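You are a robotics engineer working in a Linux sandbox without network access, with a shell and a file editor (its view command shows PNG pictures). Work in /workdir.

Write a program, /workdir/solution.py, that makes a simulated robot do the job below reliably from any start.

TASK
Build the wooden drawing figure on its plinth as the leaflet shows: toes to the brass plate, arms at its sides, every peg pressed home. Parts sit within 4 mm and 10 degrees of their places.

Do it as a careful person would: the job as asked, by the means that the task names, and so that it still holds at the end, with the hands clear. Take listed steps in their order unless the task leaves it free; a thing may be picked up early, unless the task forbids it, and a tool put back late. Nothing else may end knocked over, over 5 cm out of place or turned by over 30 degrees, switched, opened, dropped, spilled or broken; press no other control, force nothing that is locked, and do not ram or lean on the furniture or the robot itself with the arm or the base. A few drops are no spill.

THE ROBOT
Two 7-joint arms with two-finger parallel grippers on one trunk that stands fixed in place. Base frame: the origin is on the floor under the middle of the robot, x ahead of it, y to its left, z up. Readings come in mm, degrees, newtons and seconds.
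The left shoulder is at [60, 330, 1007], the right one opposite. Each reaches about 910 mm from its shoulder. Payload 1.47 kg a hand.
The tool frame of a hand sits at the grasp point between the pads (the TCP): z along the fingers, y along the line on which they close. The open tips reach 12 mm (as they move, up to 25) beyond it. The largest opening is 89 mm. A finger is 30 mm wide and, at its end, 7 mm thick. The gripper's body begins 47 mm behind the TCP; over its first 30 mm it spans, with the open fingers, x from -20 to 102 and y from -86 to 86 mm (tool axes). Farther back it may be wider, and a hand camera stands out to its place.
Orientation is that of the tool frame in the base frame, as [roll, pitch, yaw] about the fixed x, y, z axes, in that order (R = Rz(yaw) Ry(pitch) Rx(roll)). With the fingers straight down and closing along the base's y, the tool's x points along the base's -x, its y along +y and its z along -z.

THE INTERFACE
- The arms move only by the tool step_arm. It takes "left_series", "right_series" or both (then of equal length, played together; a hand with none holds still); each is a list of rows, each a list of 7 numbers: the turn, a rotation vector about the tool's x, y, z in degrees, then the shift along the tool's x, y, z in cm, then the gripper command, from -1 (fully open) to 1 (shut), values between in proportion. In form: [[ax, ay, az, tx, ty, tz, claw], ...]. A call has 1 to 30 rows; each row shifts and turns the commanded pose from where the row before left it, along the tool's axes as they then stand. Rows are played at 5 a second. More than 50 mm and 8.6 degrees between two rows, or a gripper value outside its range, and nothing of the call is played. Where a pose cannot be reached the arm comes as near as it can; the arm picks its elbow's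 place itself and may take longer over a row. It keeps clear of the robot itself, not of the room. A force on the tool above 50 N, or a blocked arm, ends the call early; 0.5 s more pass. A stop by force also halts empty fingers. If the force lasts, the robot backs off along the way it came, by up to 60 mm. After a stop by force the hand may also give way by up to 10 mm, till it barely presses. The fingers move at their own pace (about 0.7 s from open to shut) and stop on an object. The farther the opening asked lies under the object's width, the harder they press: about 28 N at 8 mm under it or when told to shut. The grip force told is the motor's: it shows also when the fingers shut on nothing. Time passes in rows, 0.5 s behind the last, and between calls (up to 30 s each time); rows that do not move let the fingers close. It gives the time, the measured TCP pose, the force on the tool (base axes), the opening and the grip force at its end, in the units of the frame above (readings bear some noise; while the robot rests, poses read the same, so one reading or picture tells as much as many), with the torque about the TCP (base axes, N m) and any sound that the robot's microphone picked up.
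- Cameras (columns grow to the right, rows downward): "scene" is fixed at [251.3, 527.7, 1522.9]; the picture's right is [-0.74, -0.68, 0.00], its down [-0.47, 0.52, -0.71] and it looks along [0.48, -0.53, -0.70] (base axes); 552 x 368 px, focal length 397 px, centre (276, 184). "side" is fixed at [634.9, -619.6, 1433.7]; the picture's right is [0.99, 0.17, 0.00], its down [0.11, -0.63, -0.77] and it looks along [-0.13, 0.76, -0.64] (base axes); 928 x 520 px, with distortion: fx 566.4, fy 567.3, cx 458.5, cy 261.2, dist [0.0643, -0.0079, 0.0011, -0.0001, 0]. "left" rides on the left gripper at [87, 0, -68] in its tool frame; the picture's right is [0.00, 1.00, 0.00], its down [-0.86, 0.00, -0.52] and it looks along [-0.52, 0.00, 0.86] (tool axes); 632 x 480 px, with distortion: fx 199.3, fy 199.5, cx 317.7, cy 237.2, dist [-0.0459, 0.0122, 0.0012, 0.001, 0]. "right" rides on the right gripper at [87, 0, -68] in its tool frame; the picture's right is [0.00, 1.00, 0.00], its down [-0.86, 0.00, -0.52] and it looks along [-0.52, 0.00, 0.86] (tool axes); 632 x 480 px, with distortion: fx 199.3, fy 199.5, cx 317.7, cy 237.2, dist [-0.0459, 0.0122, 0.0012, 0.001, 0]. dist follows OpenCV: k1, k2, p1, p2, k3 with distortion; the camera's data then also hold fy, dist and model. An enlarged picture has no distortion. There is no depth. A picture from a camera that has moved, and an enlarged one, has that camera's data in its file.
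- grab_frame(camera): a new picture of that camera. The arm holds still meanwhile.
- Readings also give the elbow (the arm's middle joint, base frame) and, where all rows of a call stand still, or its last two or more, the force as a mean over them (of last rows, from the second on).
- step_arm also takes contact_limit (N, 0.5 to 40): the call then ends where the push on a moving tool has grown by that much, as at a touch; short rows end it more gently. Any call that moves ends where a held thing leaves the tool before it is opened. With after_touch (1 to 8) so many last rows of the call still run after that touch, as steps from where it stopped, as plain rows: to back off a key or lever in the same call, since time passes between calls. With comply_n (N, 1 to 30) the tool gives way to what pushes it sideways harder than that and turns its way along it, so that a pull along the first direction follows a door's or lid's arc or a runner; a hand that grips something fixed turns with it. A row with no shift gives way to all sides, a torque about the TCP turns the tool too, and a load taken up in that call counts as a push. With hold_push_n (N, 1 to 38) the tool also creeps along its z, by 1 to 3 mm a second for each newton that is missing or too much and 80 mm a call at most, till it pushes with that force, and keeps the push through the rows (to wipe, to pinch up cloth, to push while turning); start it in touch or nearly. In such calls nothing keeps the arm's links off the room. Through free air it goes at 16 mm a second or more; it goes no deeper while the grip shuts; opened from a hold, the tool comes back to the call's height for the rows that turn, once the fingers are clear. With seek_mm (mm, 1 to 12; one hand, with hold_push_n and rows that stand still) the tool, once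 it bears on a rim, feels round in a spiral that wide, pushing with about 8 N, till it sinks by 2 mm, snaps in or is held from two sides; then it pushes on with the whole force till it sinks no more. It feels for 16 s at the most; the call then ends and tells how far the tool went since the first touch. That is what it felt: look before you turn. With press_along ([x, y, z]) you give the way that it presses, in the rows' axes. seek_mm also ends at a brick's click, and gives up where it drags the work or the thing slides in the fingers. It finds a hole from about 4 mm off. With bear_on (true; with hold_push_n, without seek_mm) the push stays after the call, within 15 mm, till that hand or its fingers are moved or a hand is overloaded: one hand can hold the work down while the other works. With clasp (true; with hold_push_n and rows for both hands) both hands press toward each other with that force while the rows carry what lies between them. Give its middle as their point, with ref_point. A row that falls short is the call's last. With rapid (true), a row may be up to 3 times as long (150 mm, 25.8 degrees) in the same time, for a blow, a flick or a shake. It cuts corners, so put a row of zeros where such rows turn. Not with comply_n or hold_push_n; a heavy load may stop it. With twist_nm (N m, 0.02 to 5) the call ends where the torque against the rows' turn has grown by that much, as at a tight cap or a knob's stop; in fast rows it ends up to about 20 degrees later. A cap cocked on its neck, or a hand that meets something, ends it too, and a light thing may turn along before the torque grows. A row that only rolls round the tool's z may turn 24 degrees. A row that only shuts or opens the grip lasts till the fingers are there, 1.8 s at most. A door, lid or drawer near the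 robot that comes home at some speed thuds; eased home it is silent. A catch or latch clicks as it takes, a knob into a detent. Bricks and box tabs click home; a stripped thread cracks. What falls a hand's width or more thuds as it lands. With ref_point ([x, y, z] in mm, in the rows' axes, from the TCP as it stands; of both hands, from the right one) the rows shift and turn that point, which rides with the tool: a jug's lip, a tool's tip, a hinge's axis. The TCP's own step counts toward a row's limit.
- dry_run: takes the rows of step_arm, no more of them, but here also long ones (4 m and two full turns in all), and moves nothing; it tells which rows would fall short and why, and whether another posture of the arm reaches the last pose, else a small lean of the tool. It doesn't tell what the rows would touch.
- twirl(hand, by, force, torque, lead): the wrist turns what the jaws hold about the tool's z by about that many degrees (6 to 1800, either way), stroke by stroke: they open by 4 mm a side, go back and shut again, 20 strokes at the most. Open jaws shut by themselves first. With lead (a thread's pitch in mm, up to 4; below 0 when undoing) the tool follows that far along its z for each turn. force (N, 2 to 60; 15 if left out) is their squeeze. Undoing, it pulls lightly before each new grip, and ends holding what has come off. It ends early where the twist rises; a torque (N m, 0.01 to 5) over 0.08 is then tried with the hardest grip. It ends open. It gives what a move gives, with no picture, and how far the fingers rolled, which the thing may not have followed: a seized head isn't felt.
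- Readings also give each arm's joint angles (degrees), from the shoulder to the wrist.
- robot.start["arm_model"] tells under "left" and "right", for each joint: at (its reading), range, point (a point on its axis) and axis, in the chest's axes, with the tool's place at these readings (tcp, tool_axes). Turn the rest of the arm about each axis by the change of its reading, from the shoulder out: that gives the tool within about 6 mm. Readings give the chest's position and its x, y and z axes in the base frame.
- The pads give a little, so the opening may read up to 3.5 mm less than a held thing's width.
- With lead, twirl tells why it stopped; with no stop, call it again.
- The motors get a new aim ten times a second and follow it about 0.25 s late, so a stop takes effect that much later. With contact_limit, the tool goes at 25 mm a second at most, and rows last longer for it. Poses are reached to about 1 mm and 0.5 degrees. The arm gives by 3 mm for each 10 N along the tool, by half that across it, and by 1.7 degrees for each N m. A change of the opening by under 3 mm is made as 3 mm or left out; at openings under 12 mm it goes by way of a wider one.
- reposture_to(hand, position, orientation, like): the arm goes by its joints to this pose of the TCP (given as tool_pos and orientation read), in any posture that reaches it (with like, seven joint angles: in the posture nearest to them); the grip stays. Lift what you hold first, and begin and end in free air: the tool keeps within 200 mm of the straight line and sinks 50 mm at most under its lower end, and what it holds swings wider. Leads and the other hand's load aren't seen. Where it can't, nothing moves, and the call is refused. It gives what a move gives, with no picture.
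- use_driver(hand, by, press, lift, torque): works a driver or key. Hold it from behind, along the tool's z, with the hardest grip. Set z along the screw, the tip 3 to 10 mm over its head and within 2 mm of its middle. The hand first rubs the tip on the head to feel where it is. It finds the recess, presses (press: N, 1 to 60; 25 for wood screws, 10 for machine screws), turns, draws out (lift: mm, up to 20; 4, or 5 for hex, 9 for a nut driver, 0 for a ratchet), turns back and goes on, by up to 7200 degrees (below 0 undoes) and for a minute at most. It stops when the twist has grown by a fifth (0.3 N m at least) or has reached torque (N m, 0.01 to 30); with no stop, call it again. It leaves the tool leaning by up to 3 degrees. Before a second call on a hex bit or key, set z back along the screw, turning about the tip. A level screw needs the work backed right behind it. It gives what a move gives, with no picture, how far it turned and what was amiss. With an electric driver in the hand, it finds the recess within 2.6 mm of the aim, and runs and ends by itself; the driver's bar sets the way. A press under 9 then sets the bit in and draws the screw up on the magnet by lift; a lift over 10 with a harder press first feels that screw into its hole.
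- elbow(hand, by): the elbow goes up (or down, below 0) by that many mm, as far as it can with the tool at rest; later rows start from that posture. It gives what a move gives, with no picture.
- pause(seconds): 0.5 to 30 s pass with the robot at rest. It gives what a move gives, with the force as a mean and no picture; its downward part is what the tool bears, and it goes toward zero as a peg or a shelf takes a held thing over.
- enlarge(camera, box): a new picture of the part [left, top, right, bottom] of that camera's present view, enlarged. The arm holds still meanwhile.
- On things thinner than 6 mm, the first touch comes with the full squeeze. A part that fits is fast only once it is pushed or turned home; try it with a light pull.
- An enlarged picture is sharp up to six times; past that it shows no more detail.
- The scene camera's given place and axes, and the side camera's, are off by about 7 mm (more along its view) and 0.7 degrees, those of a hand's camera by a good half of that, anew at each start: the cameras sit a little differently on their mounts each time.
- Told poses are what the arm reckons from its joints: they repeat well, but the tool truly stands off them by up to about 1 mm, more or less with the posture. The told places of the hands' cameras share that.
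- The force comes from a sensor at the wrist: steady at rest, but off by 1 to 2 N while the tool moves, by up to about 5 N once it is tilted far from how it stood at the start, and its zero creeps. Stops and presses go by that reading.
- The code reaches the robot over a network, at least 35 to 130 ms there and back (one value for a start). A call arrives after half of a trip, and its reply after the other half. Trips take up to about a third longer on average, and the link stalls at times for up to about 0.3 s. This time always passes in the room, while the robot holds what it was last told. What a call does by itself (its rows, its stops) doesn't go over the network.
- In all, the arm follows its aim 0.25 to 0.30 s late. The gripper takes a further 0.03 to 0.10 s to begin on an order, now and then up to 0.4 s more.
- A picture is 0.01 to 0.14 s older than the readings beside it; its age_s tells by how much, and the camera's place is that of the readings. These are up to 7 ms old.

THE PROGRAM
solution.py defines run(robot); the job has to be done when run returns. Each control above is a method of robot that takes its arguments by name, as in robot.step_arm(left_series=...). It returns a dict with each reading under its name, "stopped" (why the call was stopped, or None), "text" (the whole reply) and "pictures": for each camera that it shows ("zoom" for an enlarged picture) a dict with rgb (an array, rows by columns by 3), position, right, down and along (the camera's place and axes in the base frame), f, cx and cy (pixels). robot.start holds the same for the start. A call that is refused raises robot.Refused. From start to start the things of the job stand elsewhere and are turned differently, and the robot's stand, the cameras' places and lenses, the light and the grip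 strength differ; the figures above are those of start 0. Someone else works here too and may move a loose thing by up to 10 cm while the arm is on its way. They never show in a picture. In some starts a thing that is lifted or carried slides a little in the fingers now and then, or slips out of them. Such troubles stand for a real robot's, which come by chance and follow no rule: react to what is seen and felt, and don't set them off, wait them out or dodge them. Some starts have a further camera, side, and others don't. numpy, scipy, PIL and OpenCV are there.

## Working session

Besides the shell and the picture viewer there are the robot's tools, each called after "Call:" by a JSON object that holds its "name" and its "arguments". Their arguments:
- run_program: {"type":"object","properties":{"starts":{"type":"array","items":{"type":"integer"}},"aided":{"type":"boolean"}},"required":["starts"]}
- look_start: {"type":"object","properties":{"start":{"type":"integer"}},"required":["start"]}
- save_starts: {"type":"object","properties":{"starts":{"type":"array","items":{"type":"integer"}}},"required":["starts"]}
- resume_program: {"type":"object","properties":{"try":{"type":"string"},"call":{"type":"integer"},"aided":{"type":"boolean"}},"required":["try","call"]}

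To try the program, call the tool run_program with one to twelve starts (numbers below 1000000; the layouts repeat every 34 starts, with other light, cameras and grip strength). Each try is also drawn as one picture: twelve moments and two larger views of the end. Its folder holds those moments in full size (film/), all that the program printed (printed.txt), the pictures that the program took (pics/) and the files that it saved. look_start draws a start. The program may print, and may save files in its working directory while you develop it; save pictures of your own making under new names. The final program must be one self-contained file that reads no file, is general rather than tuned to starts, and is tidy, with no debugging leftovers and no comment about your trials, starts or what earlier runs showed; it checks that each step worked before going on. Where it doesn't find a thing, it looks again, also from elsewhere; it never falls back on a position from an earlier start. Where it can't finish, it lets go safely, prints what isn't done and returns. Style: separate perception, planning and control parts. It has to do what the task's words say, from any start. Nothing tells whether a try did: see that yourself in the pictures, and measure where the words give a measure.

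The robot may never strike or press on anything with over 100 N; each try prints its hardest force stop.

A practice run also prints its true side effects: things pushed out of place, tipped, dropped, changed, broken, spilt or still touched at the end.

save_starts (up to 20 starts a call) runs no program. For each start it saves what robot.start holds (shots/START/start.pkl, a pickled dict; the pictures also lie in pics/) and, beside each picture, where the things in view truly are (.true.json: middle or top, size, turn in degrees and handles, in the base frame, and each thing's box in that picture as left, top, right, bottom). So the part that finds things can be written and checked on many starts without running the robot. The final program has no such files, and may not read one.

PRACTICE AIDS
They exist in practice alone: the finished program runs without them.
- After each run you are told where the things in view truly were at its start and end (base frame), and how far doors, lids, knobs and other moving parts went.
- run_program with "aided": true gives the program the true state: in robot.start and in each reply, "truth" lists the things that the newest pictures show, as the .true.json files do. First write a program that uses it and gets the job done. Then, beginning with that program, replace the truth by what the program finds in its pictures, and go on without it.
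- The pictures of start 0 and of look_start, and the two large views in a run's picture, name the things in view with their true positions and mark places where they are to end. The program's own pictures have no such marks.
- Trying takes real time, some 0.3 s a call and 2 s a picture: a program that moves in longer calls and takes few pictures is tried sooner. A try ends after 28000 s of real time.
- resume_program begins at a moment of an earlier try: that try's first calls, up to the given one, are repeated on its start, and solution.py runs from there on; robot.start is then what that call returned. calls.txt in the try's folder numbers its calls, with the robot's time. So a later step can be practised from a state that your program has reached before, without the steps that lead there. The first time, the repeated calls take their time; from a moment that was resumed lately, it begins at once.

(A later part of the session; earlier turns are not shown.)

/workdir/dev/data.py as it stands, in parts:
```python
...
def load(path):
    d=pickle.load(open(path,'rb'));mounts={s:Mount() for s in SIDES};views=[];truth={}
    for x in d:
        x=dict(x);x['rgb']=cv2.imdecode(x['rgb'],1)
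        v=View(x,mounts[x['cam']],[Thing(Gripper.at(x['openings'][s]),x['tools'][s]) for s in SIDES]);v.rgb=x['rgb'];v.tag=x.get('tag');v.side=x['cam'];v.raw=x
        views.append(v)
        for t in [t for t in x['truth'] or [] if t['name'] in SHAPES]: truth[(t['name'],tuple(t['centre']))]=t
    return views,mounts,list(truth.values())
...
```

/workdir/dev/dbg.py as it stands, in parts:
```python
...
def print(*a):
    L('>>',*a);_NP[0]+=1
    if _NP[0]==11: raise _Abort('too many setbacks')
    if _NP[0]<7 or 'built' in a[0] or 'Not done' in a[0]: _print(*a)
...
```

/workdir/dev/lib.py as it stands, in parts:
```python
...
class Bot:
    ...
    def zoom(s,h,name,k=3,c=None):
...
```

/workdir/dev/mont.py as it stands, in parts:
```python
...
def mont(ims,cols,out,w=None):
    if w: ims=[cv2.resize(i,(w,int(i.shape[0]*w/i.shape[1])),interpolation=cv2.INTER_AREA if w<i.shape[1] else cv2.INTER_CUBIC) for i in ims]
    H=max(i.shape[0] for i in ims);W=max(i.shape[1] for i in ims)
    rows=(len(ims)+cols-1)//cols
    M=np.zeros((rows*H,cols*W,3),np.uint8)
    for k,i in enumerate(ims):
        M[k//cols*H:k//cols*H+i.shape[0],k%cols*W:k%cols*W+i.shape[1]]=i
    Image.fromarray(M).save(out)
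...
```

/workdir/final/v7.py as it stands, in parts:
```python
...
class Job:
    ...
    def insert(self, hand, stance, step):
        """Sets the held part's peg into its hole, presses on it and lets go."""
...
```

```bash
cd /workdir && cat src/20_kit.py; sed -n 1,161p src/60_space.py
```

```text
# The parts have their origin where the peg leaves the wood, and z upward as they stand in the figure.
def peg(at=(0, 0)):
    return turned([(-PEG, 1.8), (1.15 - PEG, 3.0), (0, 3.0)], at, (True, False))


def hole(z, at=(0, 0), chamfer=0.9):
    return oval(3.15, 3.15, 16), at, z - chamfer


def sphere(radius, middle, bottom=None, top=None):
    limits = [np.arcsin((z - middle) / radius) if z is not None else end for z, end in ((bottom, -1.45), (top, 1.45))]
    return [(middle + radius * np.sin(a), radius * np.cos(a)) for a in np.linspace(*limits, 9)]


def limb(name, levels, ball_radius, ball_middle, height):
    return Shape(name, [turned(levels, ends=(True, False)),
                        turned(sphere(ball_radius, ball_middle, levels[-1][0], height), ends=(False, True)), peg()],
                 [hole(height)], symmetry=0)


def flattened(levels, ratio):
    return turned([(z, radius, radius * ratio) for z, radius in levels])


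TOE = np.array([(4.6, -30.4), (6.6, -27.7), (9.0, -16.8), (7.4, -4.5)])
FOOT = Shape("foot", [
    turned([(0, 7.2), (2, 8.6), (9, 8.15), (11.1, 6.2)], ends=(True, False)),
    turned(sphere(8.05, 16.9, 11.1, 22), ends=(False, True)),
    rounded(np.concatenate([TOE, TOE[::-1] * [-1, 1]]), 0.4, 8.65, 0.8), peg()], [hole(22)])
SHIN = limb("shin", [(0, 5.3), (1.3, 6.3), (36.9, 9.8), (47, 9.1), (50.5, 6.9)], 9.55, 56.9, 64)
THIGH = limb("thigh", [(0, 7.05), (2.3, 9.3), (39.2, 13.1), (48, 12.3), (50.6, 8.9)], 11.55, 58, 66)
PELVIS = Shape("pelvis", [flattened([(0, 23), (2.9, 27.8), (14, 27.3), (30.3, 21.6), (34, 18.4)], 0.635),
                          peg((16, 0)), peg((-16, 0))], [hole(34)], symmetry=2)
WAIST = Shape("waist ball", [turned(sphere(14.05, 10, 0, 20)), peg()], [hole(20)], symmetry=0)
CHEST = Shape("chest", [flattened([(0, 15.2), (3, 18.6), (42, 27.6), (51, 27.3), (54, 25.1)], 0.607)],
              [hole(54), hole(54, (18, 0)), hole(54, (-18, 0))], symmetry=2)
NECK = Shape("neck", [turned([(0, 6.05), (2, 7.5), (12, 7.0), (15, 6.4)]), peg()], [hole(15)], symmetry=0)
HEAD = Shape("head", [turned([(0, 6), (5, 10), (10, 12), (15, 13.2), (22, 14), (28, 13), (33, 9.5), (36, 5), (37.3, 0.5)]),
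                      peg()], symmetry=0)
SHOULDER = (20, 0)  # where an arm's ball and limb lie, beside its peg
ARM = Shape("arm", [
    turned(sphere(9.8, 1.2), SHOULDER),
    rounded(rectangle(11.9, 6.7) + (5.3, 0), 0, 8.3, 2.2),
    turned([(-59.7, 6.1), (-23.4, 8.2), (-6, 6.7)], SHOULDER, (False, False)),
    turned([(-108, 4.7), (-76.6, 7.0), (-59.7, 6.6)], SHOULDER, (False, False)),
    turned([(-135, 2.2, 4.2), (-121.6, 3.9, 7.7), (-108, 2.0, 4.8)], SHOULDER, (True, False)), peg()])

# The plinth, the boards and the leaflet have their origin on the table. The brass plate lies toward -y.
PLINTH_TOP, BOARD_TOP, RACK_TOP, RACK = 18.0, 17.0, 163.0, (0, 66.2)
LEG_PLACES = [(FOOT, 40, -48.5), (FOOT, -40, -48.5), (SHIN, -40, 0), (SHIN, 40, 55), (THIGH, -40, 55), (THIGH, 40, 0)]
TRUNK_PLACES = [(WAIST, -55, -58), (NECK, 0, -58), (HEAD, 55, -58), (PELVIS, -40, 0), (CHEST, 45, 0)]
PLINTH = Shape("plinth", [rounded(rectangle(60.2, 50.2), 1, PLINTH_TOP, 1), block(61.2, 51.1, 0, 3)],
               [hole(PLINTH_TOP, (16, 0), 0.6), hole(PLINTH_TOP, (-16, 0), 0.6),
                (rectangle(22.4, 5.7), (0, -42.7), PLINTH_TOP + 0.3)], spacing=2.5)
LEG_BOARD = Shape("leg board", [block(85.1, 85.1, 0, BOARD_TOP - 0.3)], [hole(BOARD_TOP, at, 0.3) for _, *at in LEG_PLACES],
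                  spacing=4)
ARM_RACK = Shape("rack", [block(6.8, 7.8, BOARD_TOP, RACK_TOP - 13, RACK), block(26.2, 8.5, RACK_TOP - 13, RACK_TOP, RACK),
                          block(31, 6.7, 76, 84.5, RACK)], spacing=4)
TRUNK_BOARD = Shape("trunk board", LEG_BOARD.pieces + ARM_RACK.pieces,
                    [hole(BOARD_TOP, at, 0.3) for shape, *at in TRUNK_PLACES if shape is not PELVIS], spacing=4)
LEAFLET = Shape("leaflet", [Piece([(0, rectangle(210.5, 96)), (265, rectangle(210.5, 2) + (0, 55))])], spacing=8)
BASES = (PLINTH, LEG_BOARD, TRUNK_BOARD)


def seat(x, y, z, degrees=0):
    return pose(turn(Z, degrees), (x, y, z))


def rolled(shape, frame, degrees):
    """The pose of a part after a turn about its round body: an arm's limb, else its peg."""
    return frame @ swung(np.eye(4), np.r_[SHOULDER, 0] * (shape is ARM), degrees)


# Where the parts come, on the two boards.
PACKING = ([(shape, LEG_BOARD, seat(x, y, BOARD_TOP)) for shape, x, y in LEG_PLACES]
           + [(shape, TRUNK_BOARD, seat(x, y, BOARD_TOP)) for shape, x, y in TRUNK_PLACES]
           + [(ARM, TRUNK_BOARD, seat(x, RACK[1], RACK_TOP, degrees)) for x, degrees in ((18, 0), (-18, 180))])


@dataclass(eq=False)
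class Step:
    """One place of the figure."""
    name: str
    shape: Shape
    seat: np.ndarray  # the part's pose on the plinth
    bearers: tuple  # the places that it is pressed into


# In the order of the leaflet.
STEPS = [
    Step("left foot", FOOT, seat(16, 0, 18), ("plinth",)),
    Step("right foot", FOOT, seat(-16, 0, 18), ("plinth",)),
    Step("left shin", SHIN, seat(16, 0, 40), ("left foot",)),
    Step("right shin", SHIN, seat(-16, 0, 40), ("right foot",)),
    Step("left thigh", THIGH, seat(16, 0, 104), ("left shin",)),
    Step("right thigh", THIGH, seat(-16, 0, 104), ("right shin",)),
    Step("pelvis", PELVIS, seat(0, 0, 170), ("left thigh", "right thigh")),
    Step("waist ball", WAIST, seat(0, 0, 204), ("pelvis",)),
    Step("chest", CHEST, seat(0, 0, 224), ("waist ball",)),
    Step("neck", NECK, seat(0, 0, 278), ("chest",)),
    Step("left arm", ARM, seat(18, 0, 278), ("chest",)),
    Step("right arm", ARM, seat(-18, 0, 278, 180), ("chest",)),
    Step("head", HEAD, seat(0, 0, 293), ("neck",))]


# ======================================================================================================================
# PLANNING
# ======================================================================================================================

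# What may stand on the table before it has been seen.
UNSEEN = [Thing(Shape("unseen", [block(300, half_y, 0, height)], spacing=100), seat(x + 300, y, TABLE))
          for x, y, half_y, height in ((400, 0, 500, 100), (520, 0, 500, 180), (780, 200, 300, 270))]


class Relief:
    """The height of all that stands on the table, seen from above in cells of 1 mm."""

    CORNER, SIZE, COARSE = np.array([200, -700]), (850, 1400), 5

    def __init__(self, things):
        self.heights = np.full(self.SIZE, TABLE, np.float32)
        self.heights[970 - self.CORNER[0]:] = 1010  # the furniture behind the table
        self._grown = {}
        for thing in things:
            for hull in thing.shape.hulls:
                self._add(hull, thing.pose)

    def _add(self, hull, frame):
        corners = place(frame, hull.corners)[:, :2] - self.CORNER
        low = np.clip(corners.min(0).astype(int) - 1, 0, self.SIZE)
        high = np.clip(corners.max(0).astype(int) + 3, 0, self.SIZE)
        cells = np.stack(np.meshgrid(*map(np.arange, low, high), indexing="ij"), -1) + self.CORNER
        origins = place(inverse(frame), np.dstack([cells, np.zeros(cells.shape[:2])]))
        bottom, top = hull.span(origins, frame[2, :3], 0.2)
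        window = self.heights[low[0]:high[0], low[1]:high[1]]
        np.maximum(window, np.where(top > bottom, top, 0), out=window, casting="unsafe")

    def headroom(self, points, margin):
        """How high each point is over all that lies within a margin beside it."""
        cell = 1 if margin < 10 else self.COARSE
        if margin not in self._grown:
            pooled = cv2.dilate(self.heights, np.ones((cell, cell), np.uint8))[::cell, ::cell]
            offsets = np.arange(-int(margin / cell), int(margin / cell) + 1) * cell
            self._grown[margin] = cv2.dilate(pooled, (np.hypot(*np.meshgrid(offsets, offsets)) <= margin).astype(np.uint8))
        heights = self._grown[margin]
        rows, columns = (np.clip((points[..., n] - self.CORNER[n]) / cell + 0.5, 0, heights.shape[n] - 1).astype(np.int32)
                         for n in (0, 1))
        return points[..., 2] - heights[rows, columns]


def awkwardness(side, joints):
    """A cost for postures: low for a high elbow and for joints that are far from their ends."""
    linkage = LINKAGES[side]
    elbow = linkage.links(joints)[4]
    return ((1300 - elbow[..., 2]) / 120 + (joints[..., 0] / 110) ** 2 + (joints[..., 2] / 90) ** 2
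            + 0.4 * (joints[..., 4] / 90) ** 2 + (np.maximum(0, 40 - linkage.slack(joints)) / 14) ** 2
            + (np.maximum(0, 58 - joints[..., 3]) / 12) ** 2 + (np.maximum(0, 42 - joints[..., 3]) / 4) ** 2
            + (np.maximum(0, joints[..., 5] - 110) / 12) ** 2)


class Space:
    """Where one arm is free to be, given the things on the table, the other arm and what the hand carries."""

    BERTH = 22  # kept around the hand on its way through the air
    GAP = 35  # kept to the other arm
    FOLD = 163  # the most that the elbow is bent
    POST = np.array([30.0, 0.0])

    def __init__(self, side, relief, other_joints=None, opening=FULL_OPENING, load=None):
        self.side, self.linkage, self.relief = side, LINKAGES[side], relief
        self.other_balls = None if other_joints is None else LINKAGES[other(side)].balls(other_joints)
        self.hand = np.concatenate([Gripper.at(opening).coarse] + ([] if load is None else [load]))
        self.gap = self.GAP

    def _arm_room(self, joints):
        """The room to spare between the links and each of: the table, the trunk, the own arm and the other arm."""
        balls, radii = self.linkage.balls(joints), Linkage.RADII
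        links, sizes = balls[..., 3:10, :], radii[3:10]
        rooms = [(self.relief.headroom(links, 60) - sizes - 8).min(-1), (self.relief.headroom(links, 85) - sizes / 2).min(-1),
                 (np.linalg.norm(balls[..., 2:, :2] - self.POST, axis=-1) - radii[2:] - 70).min(-1),
                 gaps(balls[..., 8:, :], radii[8:], balls[..., :4, :], radii[:4]).min((-1, -2)),
                 gaps(balls[..., 11:, :], radii[11:], balls[..., 4:7, :], radii[4:7]).min((-1, -2)),
                 3 * (self.FOLD - joints[..., 3])]
        if self.other_balls is not None:
            rooms.append(gaps(balls, radii, self.other_balls, radii).min((-1, -2)) - self.gap)
        return np.stack(rooms, -1)

    def _room(self, joints):
        """The same, and that between the hand and the table."""
        *_, tool, _, _, tcp = self.linkage.links(joints)
        points = tcp[..., None, :] + self.hand @ np.swapaxes(tool, -1, -2)
        below = self.relief.headroom(points, self.BERTH).min(-1, keepdims=True) - self.BERTH + 5
        return np.concatenate([self._arm_room(joints), below], -1)

    def arm_clear(self, joints):
        return (self._arm_room(joints) > 0).all(-1)

    def rise_needed(self, tool):
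        """How far the hand has to go up from a pose to be in free air."""
        return max(0.0, self.BERTH + 3 - self.relief.headroom(place(tool, self.hand), self.BERTH + 5).min())

    def within_reach(self, target):
        return np.linalg.norm(place(target, -Linkage.HAND[2] * Z) - self.linkage.shoulder) < 720

    def effort(self, target):
        """The cost of the best posture for a tool pose; infinite where there is none."""
        joints = self.linkage.postures(target, step=7.0) if self.within_reach(target) else []
        return awkwardness(self.side, joints[self.arm_clear(joints)]).min(initial=np.inf) if len(joints) else np.inf

    def posture(self, target, near=None, rise=0.0):
        """The best posture for a tool pose, as it stands a given height over the pose, and its cost."""
        joints = self.linkage.postures(target)
        joints = joints[self.arm_clear(joints)]
        costs = awkwardness(self.side, joints)
        if near is not None:
            costs = costs + (((joints - near) / [90, 90, 90, 120, 150, 150, 200]) ** 2).sum(-1)
        for n in np.argsort(costs)[:6:2]:
            above = self.linkage.follow(joints[n], shifted(target, rise * Z)) if rise else joints[n]
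            if above is not None and self.arm_clear(above) and np.abs(above - joints[n]).max() < 30 + rise / 3:
                return above, costs[n]
        return None, np.inf

    def passable(self, a, b):
        """Whether the straight line between two postures is free. Where room lacks at an end, it has to grow from there."""
        count = int(np.abs((b - a) * [1, 1, 1, 1, 0.6, 0.6, 0.3]).max() / 1.5) + 2
        room = self._room(np.linspace(a, b, count + 1))
        least = np.minimum(np.maximum.accumulate(room), np.maximum.accumulate(room[::-1])[::-1]) - 3
        return (room > np.minimum(least, 0)).all()

    def route(self, start, goal, random):
        """Postures to pass through on straight lines in joint space; None where no way is found."""
        if self._room(goal).min() < -self.gap:
            return None
        if self.passable(start, goal):
            return [goal]
        trees = [[start]], [[goal]]
        for attempt in range(600):
            grown, far = trees[attempt % 2], trees[1 - attempt % 2]
            branch = grown[random.integers(len(grown)) if attempt > 40 else 0]
            if attempt % 4 < 2:
                shift = random.normal(0, 50, 3) + (-40, 0, 90)
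                node = self.linkage.follow(branch[-1], shifted(self.linkage.tool(branch[-1]), shift))
            else:
                node = branch[-1] + (far[0][0] - branch[-1]) * random.uniform(0, 0.6) + random.normal(0, 15, 7)
            free = node is not None and self.linkage.slack(node) >= 8 and self._room(node).min() >= 0
            if not (free and self.passable(branch[-1], node)):
                continue
            grown.append(branch + [node])
            for twig in (far[0], far[-1]):
                if self.passable(node, twig[-1]):
                    path = grown[-1] + twig[::-1]
                    return self._straightened(path[::-1] if attempt % 2 else path)
        return None

    def _straightened(self, path):
        result, here = [], 0
        while here < len(path) - 1:
            here = next(n for n in range(len(path) - 1, here, -1) if n == here + 1 or self.passable(path[here], path[n]))
            result.append(path[here])
        return result


def gaps(a, a_radii, b, b_radii):
    return np.linalg.norm(a[..., :, None, :] - b[..., None, :, :], axis=-1) - a_radii[:, None] - b_radii
```

```bash
cd /workdir && sed -n 80,140p dev/dbg.py | cut -c1-420; echo ----; ls runs/089_start6018/pics | tail -60 | tr '\n' ' '; echo; awk '$2>960' runs/089_start6018/calls.txt | awk '{printf "%s:%s:%s ", $1,$2,substr($4,1,4)}' | cut -c1-3500; cat dev/mont.py
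```

```text
_SEAT=[None]
_wrap(Job,'_hover',lambda r,*a:_SEAT.__setitem__(0,r[:3,3]))
def _state(J,step):
    name='state_%04d.pkl'%J.rig.link.readings['time'];pickle.dump(dict(scene=_dump(J.scene),pressed=J.pressed,mounts={k:m.correction for k,m in J.rig.mounts.items()},lenses=J.rig.lenses),open(name,'wb'));L('STATE',name,'%.1f'%J.rig.link.readings['time'],step.name)
_wrap(Job,'advance',lambda r,p,t,J,step:step.name in J.pressed and L('DONE',step.name),_state)
_hp=Hand.press
def _press(h,at,unloaded,limit,deepest):
    g=h.glide;tr=[];z0=h.tool[:3,3]
    def gl(*a,**k):
        n=h.link.snaps;r=g(*a,**k);f=h.force-unloaded;tr.append('%.1f:%.0f%s%s'%(h.tool[2,3]-deepest,f[2],'(%.0f,%.0f)'%(f[0],f[1]) if np.hypot(*f[:2])>1.5 and limit<15 else '','*'*(h.link.snaps-n)));tr_l.append(np.hypot(*f[:2]));return r
    tr_l=[];h.glide=gl
    try: r=_hp(h,at,unloaded,limit,deepest)
    finally: del h.glide
    L('press','%.0f'%r,*tr,'lat %.1f'%max(tr_l),'off',(h.tool[:3,3]-(_SEAT[0] if limit<30 else z0))[:2]);return r
Hand.press=_press
_lc=Link.call;_REP=[]
def _call(s,name,**k):
    H=_J[0].hands;rec=name=='reposture_to' and [s.readings['time'],k['hand'],H[k['hand']].joints,np.array(k['like']),H[other(k['hand'])].joints,H[k['hand']].shape is not None,None]
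    if rec: _REP.append(rec)
    try: r=_lc(s,name,**k)
    except Exception as e:
        H=_J[0].hands;L('   REFUSED',name,e,k.get('hand'),np.array(k.get('like',0)),H['left'].joints,H['right'].joints,'gap %.0f'%gaps(LINKAGES['left'].balls(H['left'].joints),Linkage.RADII,LINKAGES['right'].balls(H['right'].joints),Linkage.RADII).min());raise
    if rec:
        rec[-1]=q=H[k['hand']].joints;K=LINKAGES[k['hand']]
        if np.linalg.norm(K.balls(q)-K.balls(rec[3]),axis=1).max()>30: L('   POSTURE OFF',k['hand'],q-rec[3],'from',rec[2],'like',rec[3],'gap %.0f'%gaps(K.balls(np.linspace(rec[2],rec[3],9)),Linkage.RADII,LINKAGES[other(k['hand'])].balls(rec[4]),Linkage.RADII).min())
    x=[l for l in r['text'].splitlines() if l.startswith('heard')]
    if x or (r.get('stopped') and 'contact_limit' not in k): L('   !',name,*x,r.get('stopped') or '')
    return r
Link.call=_call
def run(robot):
    S=G.get('RESUME') and pickle.load(open('/workdir/runs/'+RESUME,'rb'))
    if S: robot.start['pictures']=S['lenses']
    J=_J[0]=Job(robot)
    if S:
        BY={s.name:s for s in [x.shape for x in STEPS]+[*BASES,LEAFLET]};sd=S['scene'];T=[Thing(BY[n],p.copy()) for n,p,_ in sd['things']];k=len(sd['figure']);sc=Scene(T[0],T[k:k+2],T[-1])
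        for name,t in zip(sd['figure'][1:],T[1:k]): t.base=T[0];t.seat=[s for s in STEPS if s.name==name][0].seat;sc.figure[name]=t
        sc.loose=T[k+2:-1]
        for t,(_,_,seated) in zip(sc.loose,sd['things'][k+2:-1]):
            if seated: t.base=min(sc.boards,key=lambda b:np.linalg.norm(b.middle-t.middle));t.seat=inverse(t.base.pose)@t.pose
        J.scene,J.pressed,J.lost,J.surveys=sc,set(S['pressed']),False,1
        for s in SIDES: J.rig.mounts[s].correction=S['mounts'][s]
    try: J.run()
    except _Abort: _print('ABORT')
    except Exception: L(traceback.format_exc());_print(traceback.format_exc()[-700:])
    finally:
        pickle.dump(dict(views=_VIEWS,events=_EV,rep=_REP,mounts={k:m.correction for k,m in J.rig.mounts.items()}),open('dump.pkl','wb'));L('real %.0f cpu %.0f'%(time.time()-_T0,time.process_time()))
----
784_zoom.json 784_zoom.png 790_zoom.json 790_zoom.png 797_zoom.json 797_zoom.png 806_zoom.json 806_zoom.png 811_zoom.json 811_zoom.png 820_zoom.json 820_zoom.png 828_zoom.json 828_zoom.png 833_zoom.json 833_zoom.png 843_zoom.json 843_zoom.png 852_zoom.json 852_zoom.png 857_zoom.json 857_zoom.png 864_zoom.json 864_zoom.png 872_zoom.json 872_zoom.png 878_zoom.json 878_zoom.png 886_zoom.json 886_zoom.png 894_zoom.json 894_zoom.png 900_zoom.json 900_zoom.png 909_zoom.json 909_zoom.png 918_zoom.json 918_zoom.png 924_zoom.json 924_zoom.png 931_zoom.json 931_zoom.png 941_zoom.json 941_zoom.png 946_zoom.json 946_zoom.png 953_zoom.json 953_zoom.png 961_zoom.json 961_zoom.png 966_zoom.json 966_zoom.png 973_zoom.json 973_zoom.png 983_zoom.json 983_zoom.png 990_zoom.json 990_zoom.png 996_zoom.json 996_zoom.png 
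709:960.1:repo 710:961.7:repo 711:964.0:repo 712:964.9:step 713:965.0:enla 714:967.4:repo 715:968.8:repo 716:970.2:repo 717:971.3:repo 718:972.3:step 719:972.4:enla 720:976.6:step 721:977.7:step 722:978.9:repo 723:981.0:repo 724:982.4:repo 725:983.7:repo 726:984.5:step 727:984.7:enla 728:987.1:repo 729:988.2:repo 730:989.2:repo 731:990.9:step 732:991.0:enla 733:992.5:repo 734:993.9:repo 735:995.2:repo 736:996.6:repo 737:997.8:repo 738:998.7:step 739:998.8:enla 740:1001.2:step 741:1002.5:repo 742:1003.7:repo 743:1005.0:repo 744:1006.3:repo 745:1007.6:repo 746:1008.9:repo 747:1009.8:step 748:1009.9:enla 749:1011.5:repo 750:1013.4:repo 751:1014.5:repo 752:1016.2:step 753:1016.3:enla 754:1017.4:repo 755:1018.5:repo 756:1019.9:repo 757:1021.2:repo 758:1022.5:repo 759:1023.9:repo 760:1025.0:repo 761:1025.8:step 762:1026.0:enla 763:1028.1:step 764:1029.2:repo 765:1030.4:repo 766:1031.7:repo 767:1033.1:repo 768:1034.5:repo 769:1035.3:step 770:1035.5:enla 771:1036.9:repo 772:1038.2:repo 773:1039.4:repo 774:1040.3:step 775:1040.4:enla 776:1041.8:repo 777:1043.0:repo 778:1044.1:repo 779:1045.3:repo 780:1046.5:repo 781:1047.8:repo 782:1049.0:repo 783:1049.9:step 784:1050.1:enla 785:1052.3:step 786:1053.5:repo 787:1054.6:repo 788:1055.8:repo 789:1057.1:repo 790:1058.5:repo 791:1060.0:repo 792:1060.8:step 793:1060.9:enla 794:1062.3:step 795:1064.4:repo 796:1065.6:repo 797:1067.2:step 798:1067.3:enla 799:1068.8:repo 800:1070.1:repo 801:1071.4:repo 802:1072.7:repo 803:1074.0:repo 804:1074.9:step 805:1075.0:enla 806:1077.5:step 807:1078.8:repo 808:1080.2:repo 809:1081.5:repo 810:1082.8:repo 811:1084.1:repo 812:1085.0:step 813:1085.1:enla 814:1086.7:repo 815:1087.9:repo 816:1089.2:repo 817:1090.4:repo 818:1091.2:step 819:1091.4:enla 820:1092.8:repo 821:1094.2:repo 822:1095.7:repo 823:1097.0:repo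 824:1098.6:repo 825:1099.5:step 826:1099.6:enla 827:1102.9:step 828:1104.2:repo 829:1105.5:repo 830:1106.9:repo 831:1108.4:repo 832:1109.7:repo 833:1110.5:step 834:1110.7:enla 835:1112.0:repo 836:1113.2:repo 837:1114.4:repo 838:1115.5:repo 839:1116.4:step 840:1116.5:enla 841:1117.9:repo 842:1119.8:repo 843:1121.9:repo 844:1123.2:repo 845:1124.5:repo 846:1125.8:repo 847:1127.1:repo 848:1128.0:step 849:1128.1:enla 850:1130.6:step 851:1131.7:repo 852:1132.8:repo 853:1134.1:repo 854:1135.4:repo 855:1136.7:repo 856:1138.0:repo 857:1138.8:step 858:1139.0:enla 859:1140.4:repo 860:1141.5:repo 861:1142.8:repo 862:1143.7:repo 863:1144.6:step 864:1144.7:enla 865:1146.2:repo 866:1147.7:repo 867:1149.1:repo 868:1150.5:repo 869:1151.8:repo 870:1152.6:step 871:1152.8:enla 872:1155.4:step 873:1156.5:repo 874:1157.6:repo 875:1158.9:repo 876:1160.2:repo 877:1161.6:repo 878:1163.0:repo 879:1163.9:step 880:1164.0:enla 881:1165.8:repo 882:1166.9:repo 883:1168.1:repo 884:1168.9:step 885:1169.2:enla 886:1170.6:repo 887:1171.9:repo 888:1173.2:repo 889:1174.5:repo 890:1175.8:repo 891:1176.7:step 892:1176.8:enla 893:1179.8:step 894:1181.0:repo 895:1182.3:repo 896:1183.7:repo 897:1185.0:repo 898:1186.3:repo 899:1187.2:step 900:1187.3:enla 901:1188.7:repo 902:1189.8:repo 903:1191.6:repo 904:1193.3:step 905:1193.4:enla 906:1194.8:repo 907:1196.2:repo 908:1197.7:repo 909:1199.7:repo 910:1201.6:repo 911:1203.2:step 912:1203.4:enla 913:1205.5:step 914:1206.7:repo 915:1208.0:repo 916:1209.4:repo 917:1210.7:repo 918:1212.0:repo 919:1213.4:repo 920:1214.6:repo 921:1215.4:step 922:1215.5:enla 923:1217.0:repo 924:1218.1:repo 925:1219.2:repo 926:1220.6:repo 927:1221.4:step 928:1221.5:enla 929:1223.0:
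import sys,pickle,numpy as np,cv2
from PIL import Image
def mont(ims,cols,out,w=None):
    if w: ims=[cv2.resize(i,(w,int(i.shape[0]*w/i.shape[1])),interpolation=cv2.INTER_AREA if w<i.shape[1] else cv2.INTER_CUBIC) for i in ims]
    H=max(i.shape[0] for i in ims);W=max(i.shape[1] for i in ims)
    rows=(len(ims)+cols-1)//cols
    M=np.zeros((rows*H,cols*W,3),np.uint8)
    for k,i in enumerate(ims):
        M[k//cols*H:k//cols*H+i.shape[0],k%cols*W:k%cols*W+i.shape[1]]=i
    Image.fromarray(M).save(out)
if __name__=='__main__':
    ims=[]
    for s in range(34):
        st=pickle.load(open(f'/workdir/shots/{s}/start.pkl','rb'))
        i=st['pictures']['scene']['rgb'].copy()
        cv2.putText(i,str(s),(5,30),0,1,(255,0,0),2)
        ims.append(i)
    mont(ims[:16],4,'/workdir/pics/m0.png',440)
    mont(ims[16:],4,'/workdir/pics/m1.png',440)
```

```bash
cd /workdir && cat src/42_fit.py | sed -n 1,187p
```

```text
def outline(shape, eye, count, in_view=None):
    """Samples of the edges of a shape that show from an eye in its own frame: points, directions and their spacing."""
    rays = unit(eye - shape.points)
    a, b = np.sum(shape.face_a * rays, axis=1), np.sum(shape.face_b * rays, axis=1)
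    rim = a * b < 0
    chosen = np.nonzero(rim | shape.creased & (np.minimum(a, b) > 0.2))[0]
    if in_view is not None:
        chosen = chosen[in_view(shape.points[chosen])]
    if len(chosen) < 6:
        return np.zeros((0, 3)), np.zeros((0, 3)), 1.0
    weights = shape.lengths[chosen] * np.linalg.norm(np.cross(shape.tangents[chosen], rays[chosen]), axis=1)
    total = np.cumsum(weights * np.where(rim[chosen] | shape.marked[chosen], 1, 0.6))
    count = int(min(count, total[-1] / 0.8 + 1))
    chosen = chosen[np.searchsorted(total, (np.arange(count) + 0.5) * total[-1] / count)]
    for n, hull in enumerate(shape.hulls):
        entry, leave = hull.span(shape.points[chosen], rays[chosen], 0.15)
        chosen = chosen[(shape.owners[chosen] == n) | (entry >= leave) | (leave < 0.6)]
    round_rim = unit(np.cross(shape.face_a[chosen] + shape.face_b[chosen], rays[chosen]))
    return shape.points[chosen], np.where(shape.creased[chosen, None], shape.tangents[chosen], round_rim), total[-1] / count


class Trace:
    """The edges of one thing that one view should show."""

    def __init__(self, thing, view, others, count=150):
        self.thing, self.view = thing, view
        points, tangents, self.spacing = outline(thing.shape, place(inverse(thing.pose), view.eye), count,
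                                                 lambda points: view.shows(place(thing.pose, points)))
        world = place(thing.pose, points)
        keep = ~hidden(world, view.eye, [cover for cover in others if cover is not thing], 0.3)
        if thing.shape.name != "fingers":
            keep[keep] = ~hidden(world[keep], view.eye, view.grippers, 1.0)
        self.points, self.tangents = points[keep], tangents[keep]

    def __len__(self):
        return len(self.points)

    def search(self, reach):
        """For each sample: its normal in the picture, and the offset and clearness of the best edge within reach (px)."""
        view, frame = self.view, self.thing.pose
        pixels = view.project(place(frame, self.points))
        along = unit(view.project(place(frame, self.points + 0.1 * self.tangents)) - pixels)
        normals = along[:, ::-1] * [1, -1]
        step = max(0.5, reach / 24)
        offsets = np.arange(-int(reach / step) - 1, int(reach / step) + 2) * step
        line = pixels[:, None] + offsets[:, None] * normals[:, None]
        tensor = sum(sample(view.tensor, line + side * along[:, None]) for side in (-1.2, 0, 1.2)) / 3
        strength = edge_strength(tensor, normals[:, :1], normals[:, 1:])
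        before, middle, after = strength[:, :-2], strength[:, 1:-1], strength[:, 2:]
        clearness = np.where((middle >= before) & (middle > after), middle ** 2 / (middle ** 2 + (2 * view.grain) ** 2), 0)
        best = np.argmax(clearness * middle ** 0.3 * np.exp(-(offsets[1:-1] / reach) ** 2), axis=1)
        before, middle, after, clearness = (v[np.arange(len(best)), best] for v in (before, middle, after, clearness))
        fraction = np.clip(0.5 * (before - after) / np.minimum(before - 2 * middle + after, -1e-9), -0.5, 0.5)
        return normals, offsets[best + 1] + step * fraction, clearness

    def equations(self, reach):
        """How the offsets change with the thing's and with the camera's pose; the offsets; their weights."""
        view, scale = self.view, self.view.scale(self.thing.middle)
        reach = max(reach * scale, 1.5)
        normals, offsets, clearness = self.search(reach)
        world = place(self.thing.pose, self.points)
        local = place(inverse(view.frame), world)
        slope = np.c_[normals, -np.sum(normals * local[:, :2], axis=1) / local[:, 2]] * view.f / local[:, 2:]
        pull = slope @ view.frame[:3, :3].T
        share = min(1, self.spacing / 3, 30 / len(self))  # neighbouring samples have much the same errors
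        weights = share * clearness / (1 + (3 * offsets / reach) ** 2) / (0.4 ** 2 + (0.25 * scale) ** 2)
        return (np.c_[pull, np.cross(world - self.thing.middle, pull)], -np.c_[slope, np.cross(local, slope)],
                offsets, weights)

    def matches(self, tolerance):
        """For each sample, from 0 to 1, how well the picture bears it out."""
        tolerance = np.hypot(tolerance * self.view.scale(self.thing.middle), 0.7)
        _, offsets, clearness = self.search(1.6 * tolerance)
        return clearness * np.exp(-0.5 * (offsets / tolerance) ** 4)


def traces(things, views, others, count=150):
    found = [Trace(thing, view, others, count) for thing in things for view in views
             if view.shows(thing.middle, -thing.shape.radius * view.scale(thing.middle))]
    return [trace for trace in found if len(trace) > 5]


def agreement(thing, views, others, tolerance=0.5):
    """The share of a thing's edges that the pictures bear out; things that hardly show get little."""
    found = [trace.matches(tolerance) for trace in traces([thing], views, others)]
    return float(sum(matches.sum() for matches in found) / (sum(map(len, found)) + 8))


@dataclass
class Tie:
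    """What is known of a thing's pose beforehand: a pose on a parent (or in the room), and its play along own axes."""
    thing: Thing
    expected: np.ndarray
    play: tuple  # three lengths and three angles
    parent: Thing = None
    axes: np.ndarray = field(default_factory=lambda: np.eye(3))  # those of the play, in the expected frame

    def equations(self):
        expected = self.expected if self.parent is None else self.parent.pose @ self.expected
        at = self.thing.pose[:3, 3]
        error = np.r_[expected[:3, 3] - at, to_rotvec(expected[:3, :3] @ self.thing.pose[:3, :3].T)]
        weigh = np.kron(np.eye(2), (expected[:3, :3] @ self.axes).T) / np.r_[self.play[:3], np.radians(self.play[3:])][:, None]
        blocks = [(self.thing, 1)] + ([] if self.parent is None else [(self.parent, -1)])
        return [(thing, sign * weigh @ carried(at - thing.middle)) for thing, sign in blocks], weigh @ error


@dataclass
class Rest:
    """A loose thing lies with some point on the table, on a board or on the plinth."""
    thing: Thing
    bases: list

    def equations(self):
        corners = place(self.thing.pose, self.thing.shape.corners)
        supports = [(corners, TABLE)]
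        for base in self.bases:
            slab, local = base.shape.hulls[0], place(inverse(base.pose), corners)
            top = slab.corners[:, 2].max()
            supports.append((corners[slab.depth(local * (1, 1, 0) + top / 2 * Z) > 1.5], TABLE + top))
        lowest, level = min(((over[np.argmin(over[:, 2])], level) for over, level in supports if len(over)),
                            key=lambda support: abs(support[0][2] - support[1]))
        return [(self.thing, carried(lowest - self.thing.middle)[2:3] / 0.3)], np.array([level - lowest[2]]) / 0.3


def carried(lever):
    """How a shift and a turn of a body move a frame at the end of a lever."""
    result = np.eye(6)
    result[:3, 3:] = np.cross(lever, np.eye(3))
    return result


class Adjustment:
    """Moves things, and within their play the cameras, till the models' edges lie on the pictures' edges."""

    ARM_PLAY = np.r_[[1.0] * 3, np.radians([0.12] * 3)]
    MOUNT_PLAY = np.r_[[3.0] * 3, np.radians([0.35] * 3)]

    def __init__(self, things, views, others=(), ties=(), loose_views=(), landmarks=(), fingers=()):
        """Landmarks are matched but stay put. With fingers, each with its own view, the cameras' mounts are fitted too."""
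        self.shown, self.views, self.fingers = [*things, *landmarks], list(views), list(fingers)
        self.covers = self.shown + [thing for thing in others if thing not in self.shown]
        self.things = [*things, *(tie.thing for tie, _ in fingers)]
        self.ties = [*ties, *(tie for tie, _ in fingers)]
        self.cameras = [(view, self.ARM_PLAY) for view in loose_views] + [(view.mount, self.MOUNT_PLAY) for _, view in fingers]
        unknowns = self.things + [camera for camera, _ in self.cameras]
        self.columns = {unknown: slice(6 * n, 6 * n + 6) for n, unknown in enumerate(unknowns)}
        self.size = 6 * len(unknowns)

    def run(self, reaches=(3, 2, 1.5, 1, 0.8, 0.8), count=150):
        for n, reach in enumerate(reaches):
            if n % 3 == 0:
                found = traces(self.shown, self.views, self.covers, count)
                fingers = [Trace(tie.thing, view, [], 300) for tie, view in self.fingers]
            self._step([(trace, reach) for trace in found] + [(trace, min(reach, 1.5)) for trace in fingers])
        return self

    def _step(self, found):
        self.matrix, self.vector = np.zeros((self.size, self.size)), np.zeros(self.size)
        for trace, reach in found:
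            by_thing, by_camera, offsets, weights = trace.equations(reach)
            root = np.sqrt(weights)[:, None]
            self._add([(trace.thing, by_thing * root), (trace.view, by_camera * root),
                       (trace.view.mount, by_camera * root)], offsets * root[:, 0])
        for tie in self.ties:
            self._add(*tie.equations())
        for camera, play in self.cameras:
            offset = np.r_[camera.correction[:3, 3], to_rotvec(camera.correction[:3, :3])]
            self._add([(camera, np.diag(1 / play))], -offset / play)
        for thing in self.things:
            self._add([(thing, np.diag([1, 1, 1] + [thing.shape.radius] * 3) / 4)], np.zeros(6))
        change = np.linalg.solve(self.matrix, self.vector)
        for thing in self.things:
            shift, spin = np.split(change[self.columns[thing]], 2)
            rotation = from_rotvec(spin) @ thing.pose[:3, :3]
            thing.pose = pose(rotation, thing.middle + shift - rotation @ thing.shape.middle)
        for camera, _ in self.cameras:
            shift, spin = np.split(change[self.columns[camera]], 2)
            camera.correction = camera.correction @ pose(from_rotvec(spin), shift)

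    def _add(self, blocks, errors):
        blocks = [(self.columns[unknown], block) for unknown, block in blocks if unknown in self.columns]
        for rows, a in blocks:
            self.vector[rows] += a.T @ errors
            for columns, b in blocks:
                self.matrix[rows, columns] += a.T @ b
```

```bash
cd /workdir && ls runs/089_start6018/pics/*.png | sed 's/.*\///' | tr '\n' ' ' | cut -c1-2200; echo; python - <<'E'
import sys,glob,cv2,numpy as np,re
sys.path.insert(0,'dev')
from mont import mont
fs=sorted(glob.glob('runs/089_start6018/pics/*.png'),key=lambda f:int(re.findall(r'(\d+)_\w+\.png',f)[0]))
fs=fs[-39:-23]
ims=[]
for f in fs:
    i=cv2.imread(f)[...,::-1].copy();cv2.putText(i,f.split('/')[-1],(5,40),0,1.2,(0,255,255),3);ims.append(i)
mont(ims,4,'pics/a6018.png',380)
E
```

```text
000_left.png 000_right.png 000_scene.png 000_side.png 017_zoom.png 027_zoom.png 033_zoom.png 042_zoom.png 045_zoom.png 057_zoom.png 067_zoom.png 073_zoom.png 082_zoom.png 085_zoom.png 095_zoom.png 1005_zoom.png 102_zoom.png 115_zoom.png 123_zoom.png 135_zoom.png 142_zoom.png 157_zoom.png 167_zoom.png 174_zoom.png 181_zoom.png 187_zoom.png 198_zoom.png 212_zoom.png 216_zoom.png 217_zoom.png 220_zoom.png 221_zoom.png 238_zoom.png 266_zoom.png 285_zoom.png 293_zoom.png 299_zoom.png 306_zoom.png 317_zoom.png 318_zoom.png 320_zoom.png 321_zoom.png 327_zoom.png 337_zoom.png 346_zoom.png 354_zoom.png 363_zoom.png 364_zoom.png 367_zoom.png 368_zoom.png 384_zoom.png 403_zoom.png 410_zoom.png 416_zoom.png 424_zoom.png 438_zoom.png 450_zoom.png 451_zoom.png 456_zoom.png 483_zoom.png 489_zoom.png 498_zoom.png 504_zoom.png 515_zoom.png 521_zoom.png 532_zoom.png 545_zoom.png 546_zoom.png 555_zoom.png 562_zoom.png 568_zoom.png 569_zoom.png 586_zoom.png 599_zoom.png 600_zoom.png 616_zoom.png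 622_zoom.png 630_zoom.png 637_zoom.png 653_zoom.png 667_zoom.png 668_zoom.png 688_zoom.png 711_zoom.png 719_zoom.png 726_zoom.png 733_zoom.png 743_zoom.png 751_zoom.png 757_zoom.png 764_zoom.png 770_zoom.png 776_zoom.png 784_zoom.png 790_zoom.png 797_zoom.png 806_zoom.png 811_zoom.png 820_zoom.png 828_zoom.png 833_zoom.png 843_zoom.png 852_zoom.png 857_zoom.png 864_zoom.png 872_zoom.png 878_zoom.png 886_zoom.png 894_zoom.png 900_zoom.png 909_zoom.png 918_zoom.png 924_zoom.png 931_zoom.png 941_zoom.png 946_zoom.png 953_zoom.png 961_zoom.png 966_zoom.png 973_zoom.png 983_zoom.png 990_zoom.png 996_zoom.png 
```

View /workdir/pics/a6018.png

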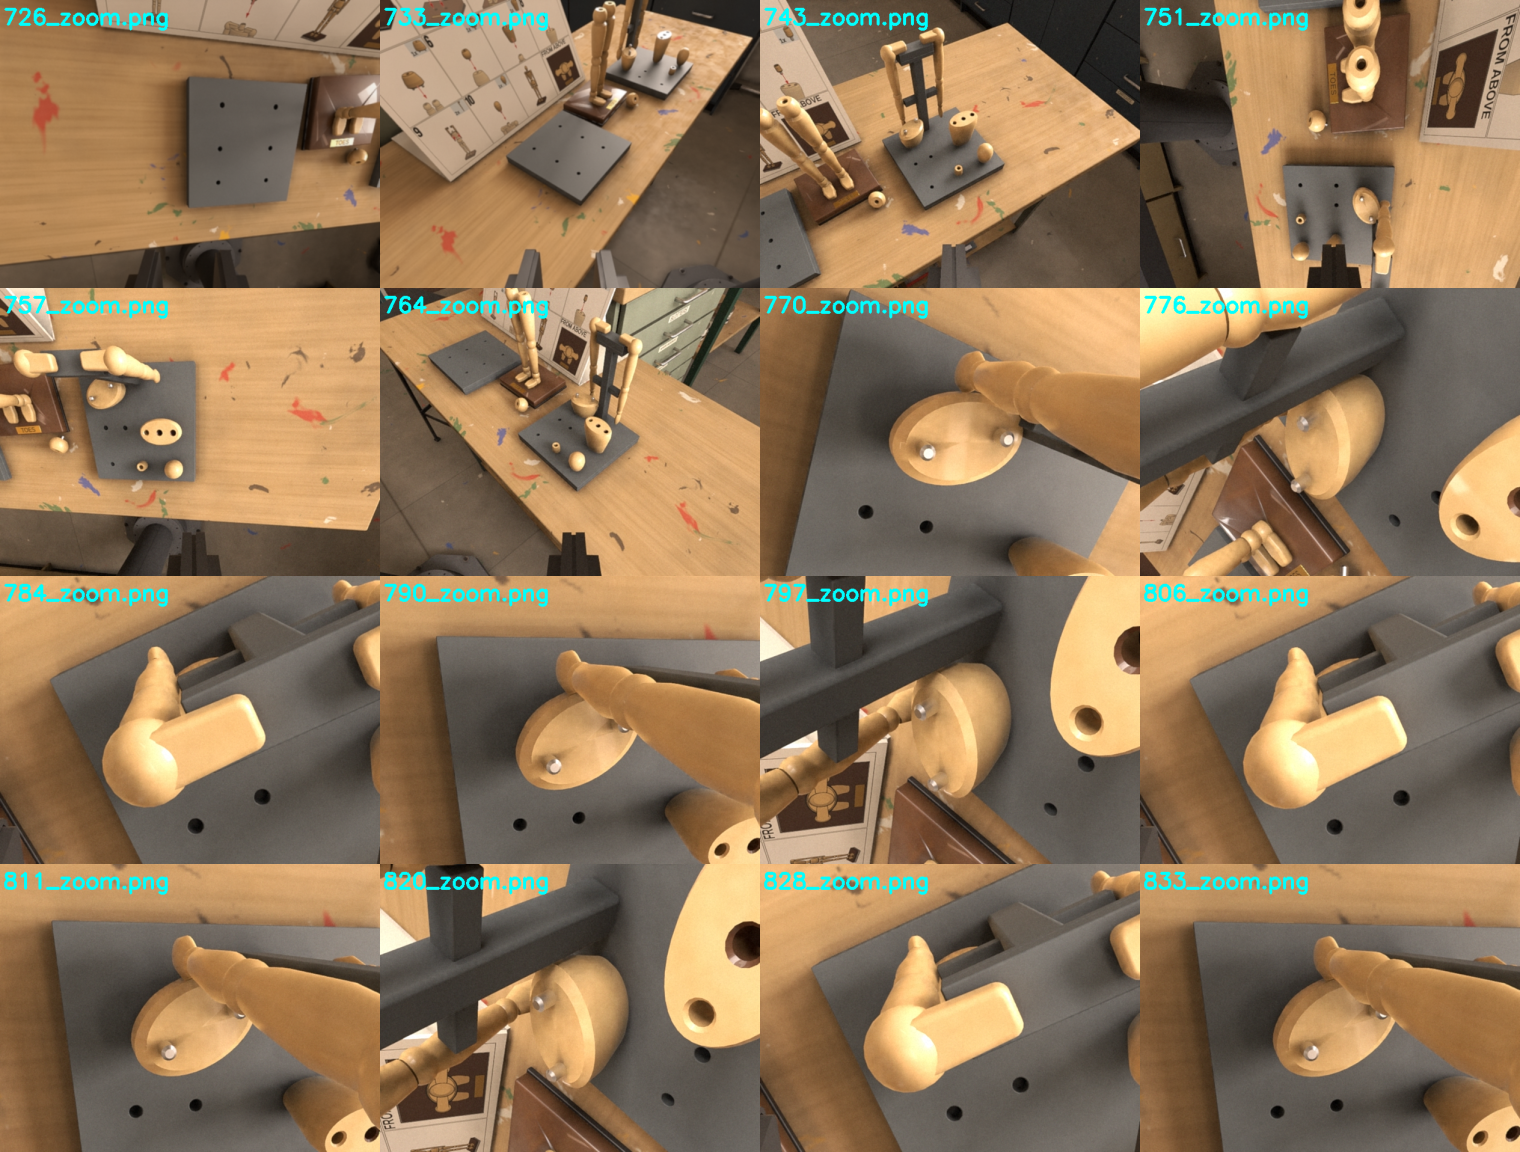

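```bash
cd /workdir && cat runs/089_start6017/printed.txt | head -5; python - <<'E'
import sys,glob,cv2,numpy as np,re,json
sys.path.insert(0,'dev')
from mont import mont
calls=[l.split() for l in open('runs/089_start6017/calls.txt') if l[0].isdigit()]
en=[c for c in calls if c[3]=='enlarge']
fs=sorted(glob.glob('runs/089_start6017/pics/*zoom.png'),key=lambda f:int(re.findall(r'(\d+)_\w+\.png',f)[0]))
print(len(en),len(fs))
for c,f in zip(en,fs):
    if 940<float(c[1])<1130:
        j=json.load(open(f[:-3]+'json'));print(c[0],c[1],f.split('/')[-1],np.round(j['position']),np.round(j['along'],2))
print(' '.join('%s:%s:%s'%(c[0],c[1],c[3][:4]) for c in calls if 1000<float(c[1])<1090))
E
```

```text
chest: the right arm was held up: stopped (right hand): the held thing left the tool; the commanded pose is now the measured one
chest: it was not found
chest: it was not found
chest: it was not found
chest: it was not found
281 281
706 944.1 761_zoom.png [ 721.  -80. 1066.] [-0.55  0.41 -0.73]
718 959.1 773_zoom.png [ 649.  159. 1034.] [ 0.07 -0.87 -0.48]
719 959.2 774_zoom.png [ 721.  -80. 1066.] [-0.55  0.41 -0.73]
728 973.1 783_zoom.png [ 681. -379.  830.] [-0.11  0.91 -0.39]
734 982.9 790_zoom.png [ 682. -381.  818.] [-0.11  0.91 -0.39]
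754 1011.1 810_zoom.png [ 392.   81. 1064.] [ 0.34  0.17 -0.93]
762 1021.3 818_zoom.png [ 657.   45. 1108.] [-0.09  0.37 -0.92]
768 1027.7 824_zoom.png [ 618.  315. 1099.] [-0.32 -0.15 -0.94]
774 1034.4 831_zoom.png [ 446.  422. 1079.] [ 0.24 -0.35 -0.91]
784 1047.6 841_zoom.png [ 400.  -80. 1081.] [ 0.31 -0.16 -0.94]
792 1057.5 849_zoom.png [ 671.  -71. 1090.] [-0.14 -0.31 -0.94]
798 1063.3 855_zoom.png [ 619. -326. 1069.] [-0.32  0.19 -0.93]
805 1071.3 862_zoom.png [ 429. -426. 1051.] [ 0.29  0.38 -0.88]
817 1103.6 875_zoom.png [790. 584. 929.] [-0.18 -0.51 -0.84]
823 1110.7 881_zoom.png [736. 415. 879.] [ 0.18  0.85 -0.49]
829 1120.0 887_zoom.png [610. 192. 855.] [-0.93 -0.   -0.38]
746:1000.8:repo 747:1002.1:repo 748:1003.2:repo 749:1004.9:repo 750:1006.4:repo 751:1008.6:repo 752:1010.1:repo 753:1011.0:step 754:1011.1:enla 755:1012.7:repo 756:1014.1:repo 757:1015.6:repo 758:1017.1:repo 759:1018.5:repo 760:1020.3:repo 761:1021.1:step 762:1021.3:enla 763:1023.2:repo 764:1024.4:repo 765:1025.6:repo 766:1026.8:repo 767:1027.6:step 768:1027.7:enla 769:1029.1:repo 770:1030.6:repo 771:1032.0:repo 772:1033.4:repo 773:1034.3:step 774:1034.4:enla 775:1036.6:repo 776:1038.0:repo 777:1039.4:repo 778:1040.8:repo 779:1042.3:repo 780:1043.7:repo 781:1045.2:repo 782:1046.7:repo 783:1047.5:step 784:1047.6:enla 785:1049.2:repo 786:1050.6:repo 787:1052.1:repo 788:1053.5:repo 789:1055.0:repo 790:1056.5:repo 791:1057.3:step 792:1057.5:enla 793:1058.7:repo 794:1059.8:repo 795:1061.2:repo 796:1062.3:repo 797:1063.2:step 798:1063.3:enla 799:1064.6:repo 800:1066.0:repo 801:1067.5:repo 802:1068.9:repo 803:1070.3:repo 804:1071.2:step 805:1071.3:enla
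```

```bash
cd /workdir && python - <<'E'
import sys,glob,cv2,numpy as np,re,json
sys.path.insert(0,'dev')
from mont import mont
calls=[l.split() for l in open('runs/089_start6017/calls.txt') if l[0].isdigit()]
print(' '.join('%s:%s:%s'%(c[0],c[1],c[3][:4]) for c in calls if 965<float(c[1])<1002))
ims=[]
for n in (783,790,810,841,849,862):
    i=cv2.imread('runs/089_start6017/pics/%d_zoom.png'%n)[...,::-1].copy();cv2.putText(i,str(n),(5,40),0,1.2,(0,255,255),3);ims.append(i)
mont(ims,3,'pics/a6017.png',440)
E
grep -l "left the tool" runs/*/log.txt | wc -l; grep -h -B3 "left the tool" runs/*/log.txt | grep -v "^--" | cut -c1-150 | grep -E "left the tool" | awk '{print $3}' | sort | uniq -c; for f in runs/*/printed.txt; do grep -H -E "left the tool|slipped" $f | cut -c1-130; done | grep -E "runs/0(6|7|8)[0-9]" | sed 's/printed.txt//; s/runs\///; s/was held up: stopped//' | tail -50
```

```text
722:965.4:repo 723:967.0:repo 724:968.4:repo 725:970.2:repo 726:971.3:repo 727:972.9:step 728:973.1:enla 729:974.1:step 730:977.8:step 731:979.6:step 732:981.4:step 733:982.6:step 734:982.9:enla 735:985.3:repo 736:986.7:repo 737:988.0:repo 738:989.4:repo 739:991.4:repo 740:993.1:repo 741:994.1:step 742:995.8:step 743:997.0:repo 744:998.1:repo 745:999.5:repo 746:1000.8:repo
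18
      2 arm:
      3 chest:
      6 foot:
      6 pelvis:
     14 reposture_to
      5 shin:
     11 step_arm
      2 stopped
      3 thigh:
062_start3033/:foot: the right hand  in row 3 (right hand): the held thing left the tool; the 
063_start4015/:foot: the left arm  (left hand): the held thing left the tool; the commanded po
063_start4015/:waist ball: the left hand  in row 4 (left hand): the held thing left the tool; 
068_start3002/:shin: the left arm  (left hand): the held thing left the tool; the commanded po
070_start5011/:pelvis: the right hand  in row 6 (right hand): the held thing left the tool; th
071_start5001/:shin: the left arm  (left hand): the held thing left the tool; the commanded po
071_start5012/:foot: the left hand  in row 3 (left hand): the held thing left the tool; the co
089_start6017/:chest: the right arm  (right hand): the held thing left the tool; the commanded
089_start6018/:pelvis: the right hand  in row 6 (right hand): the held thing left the tool; th
```

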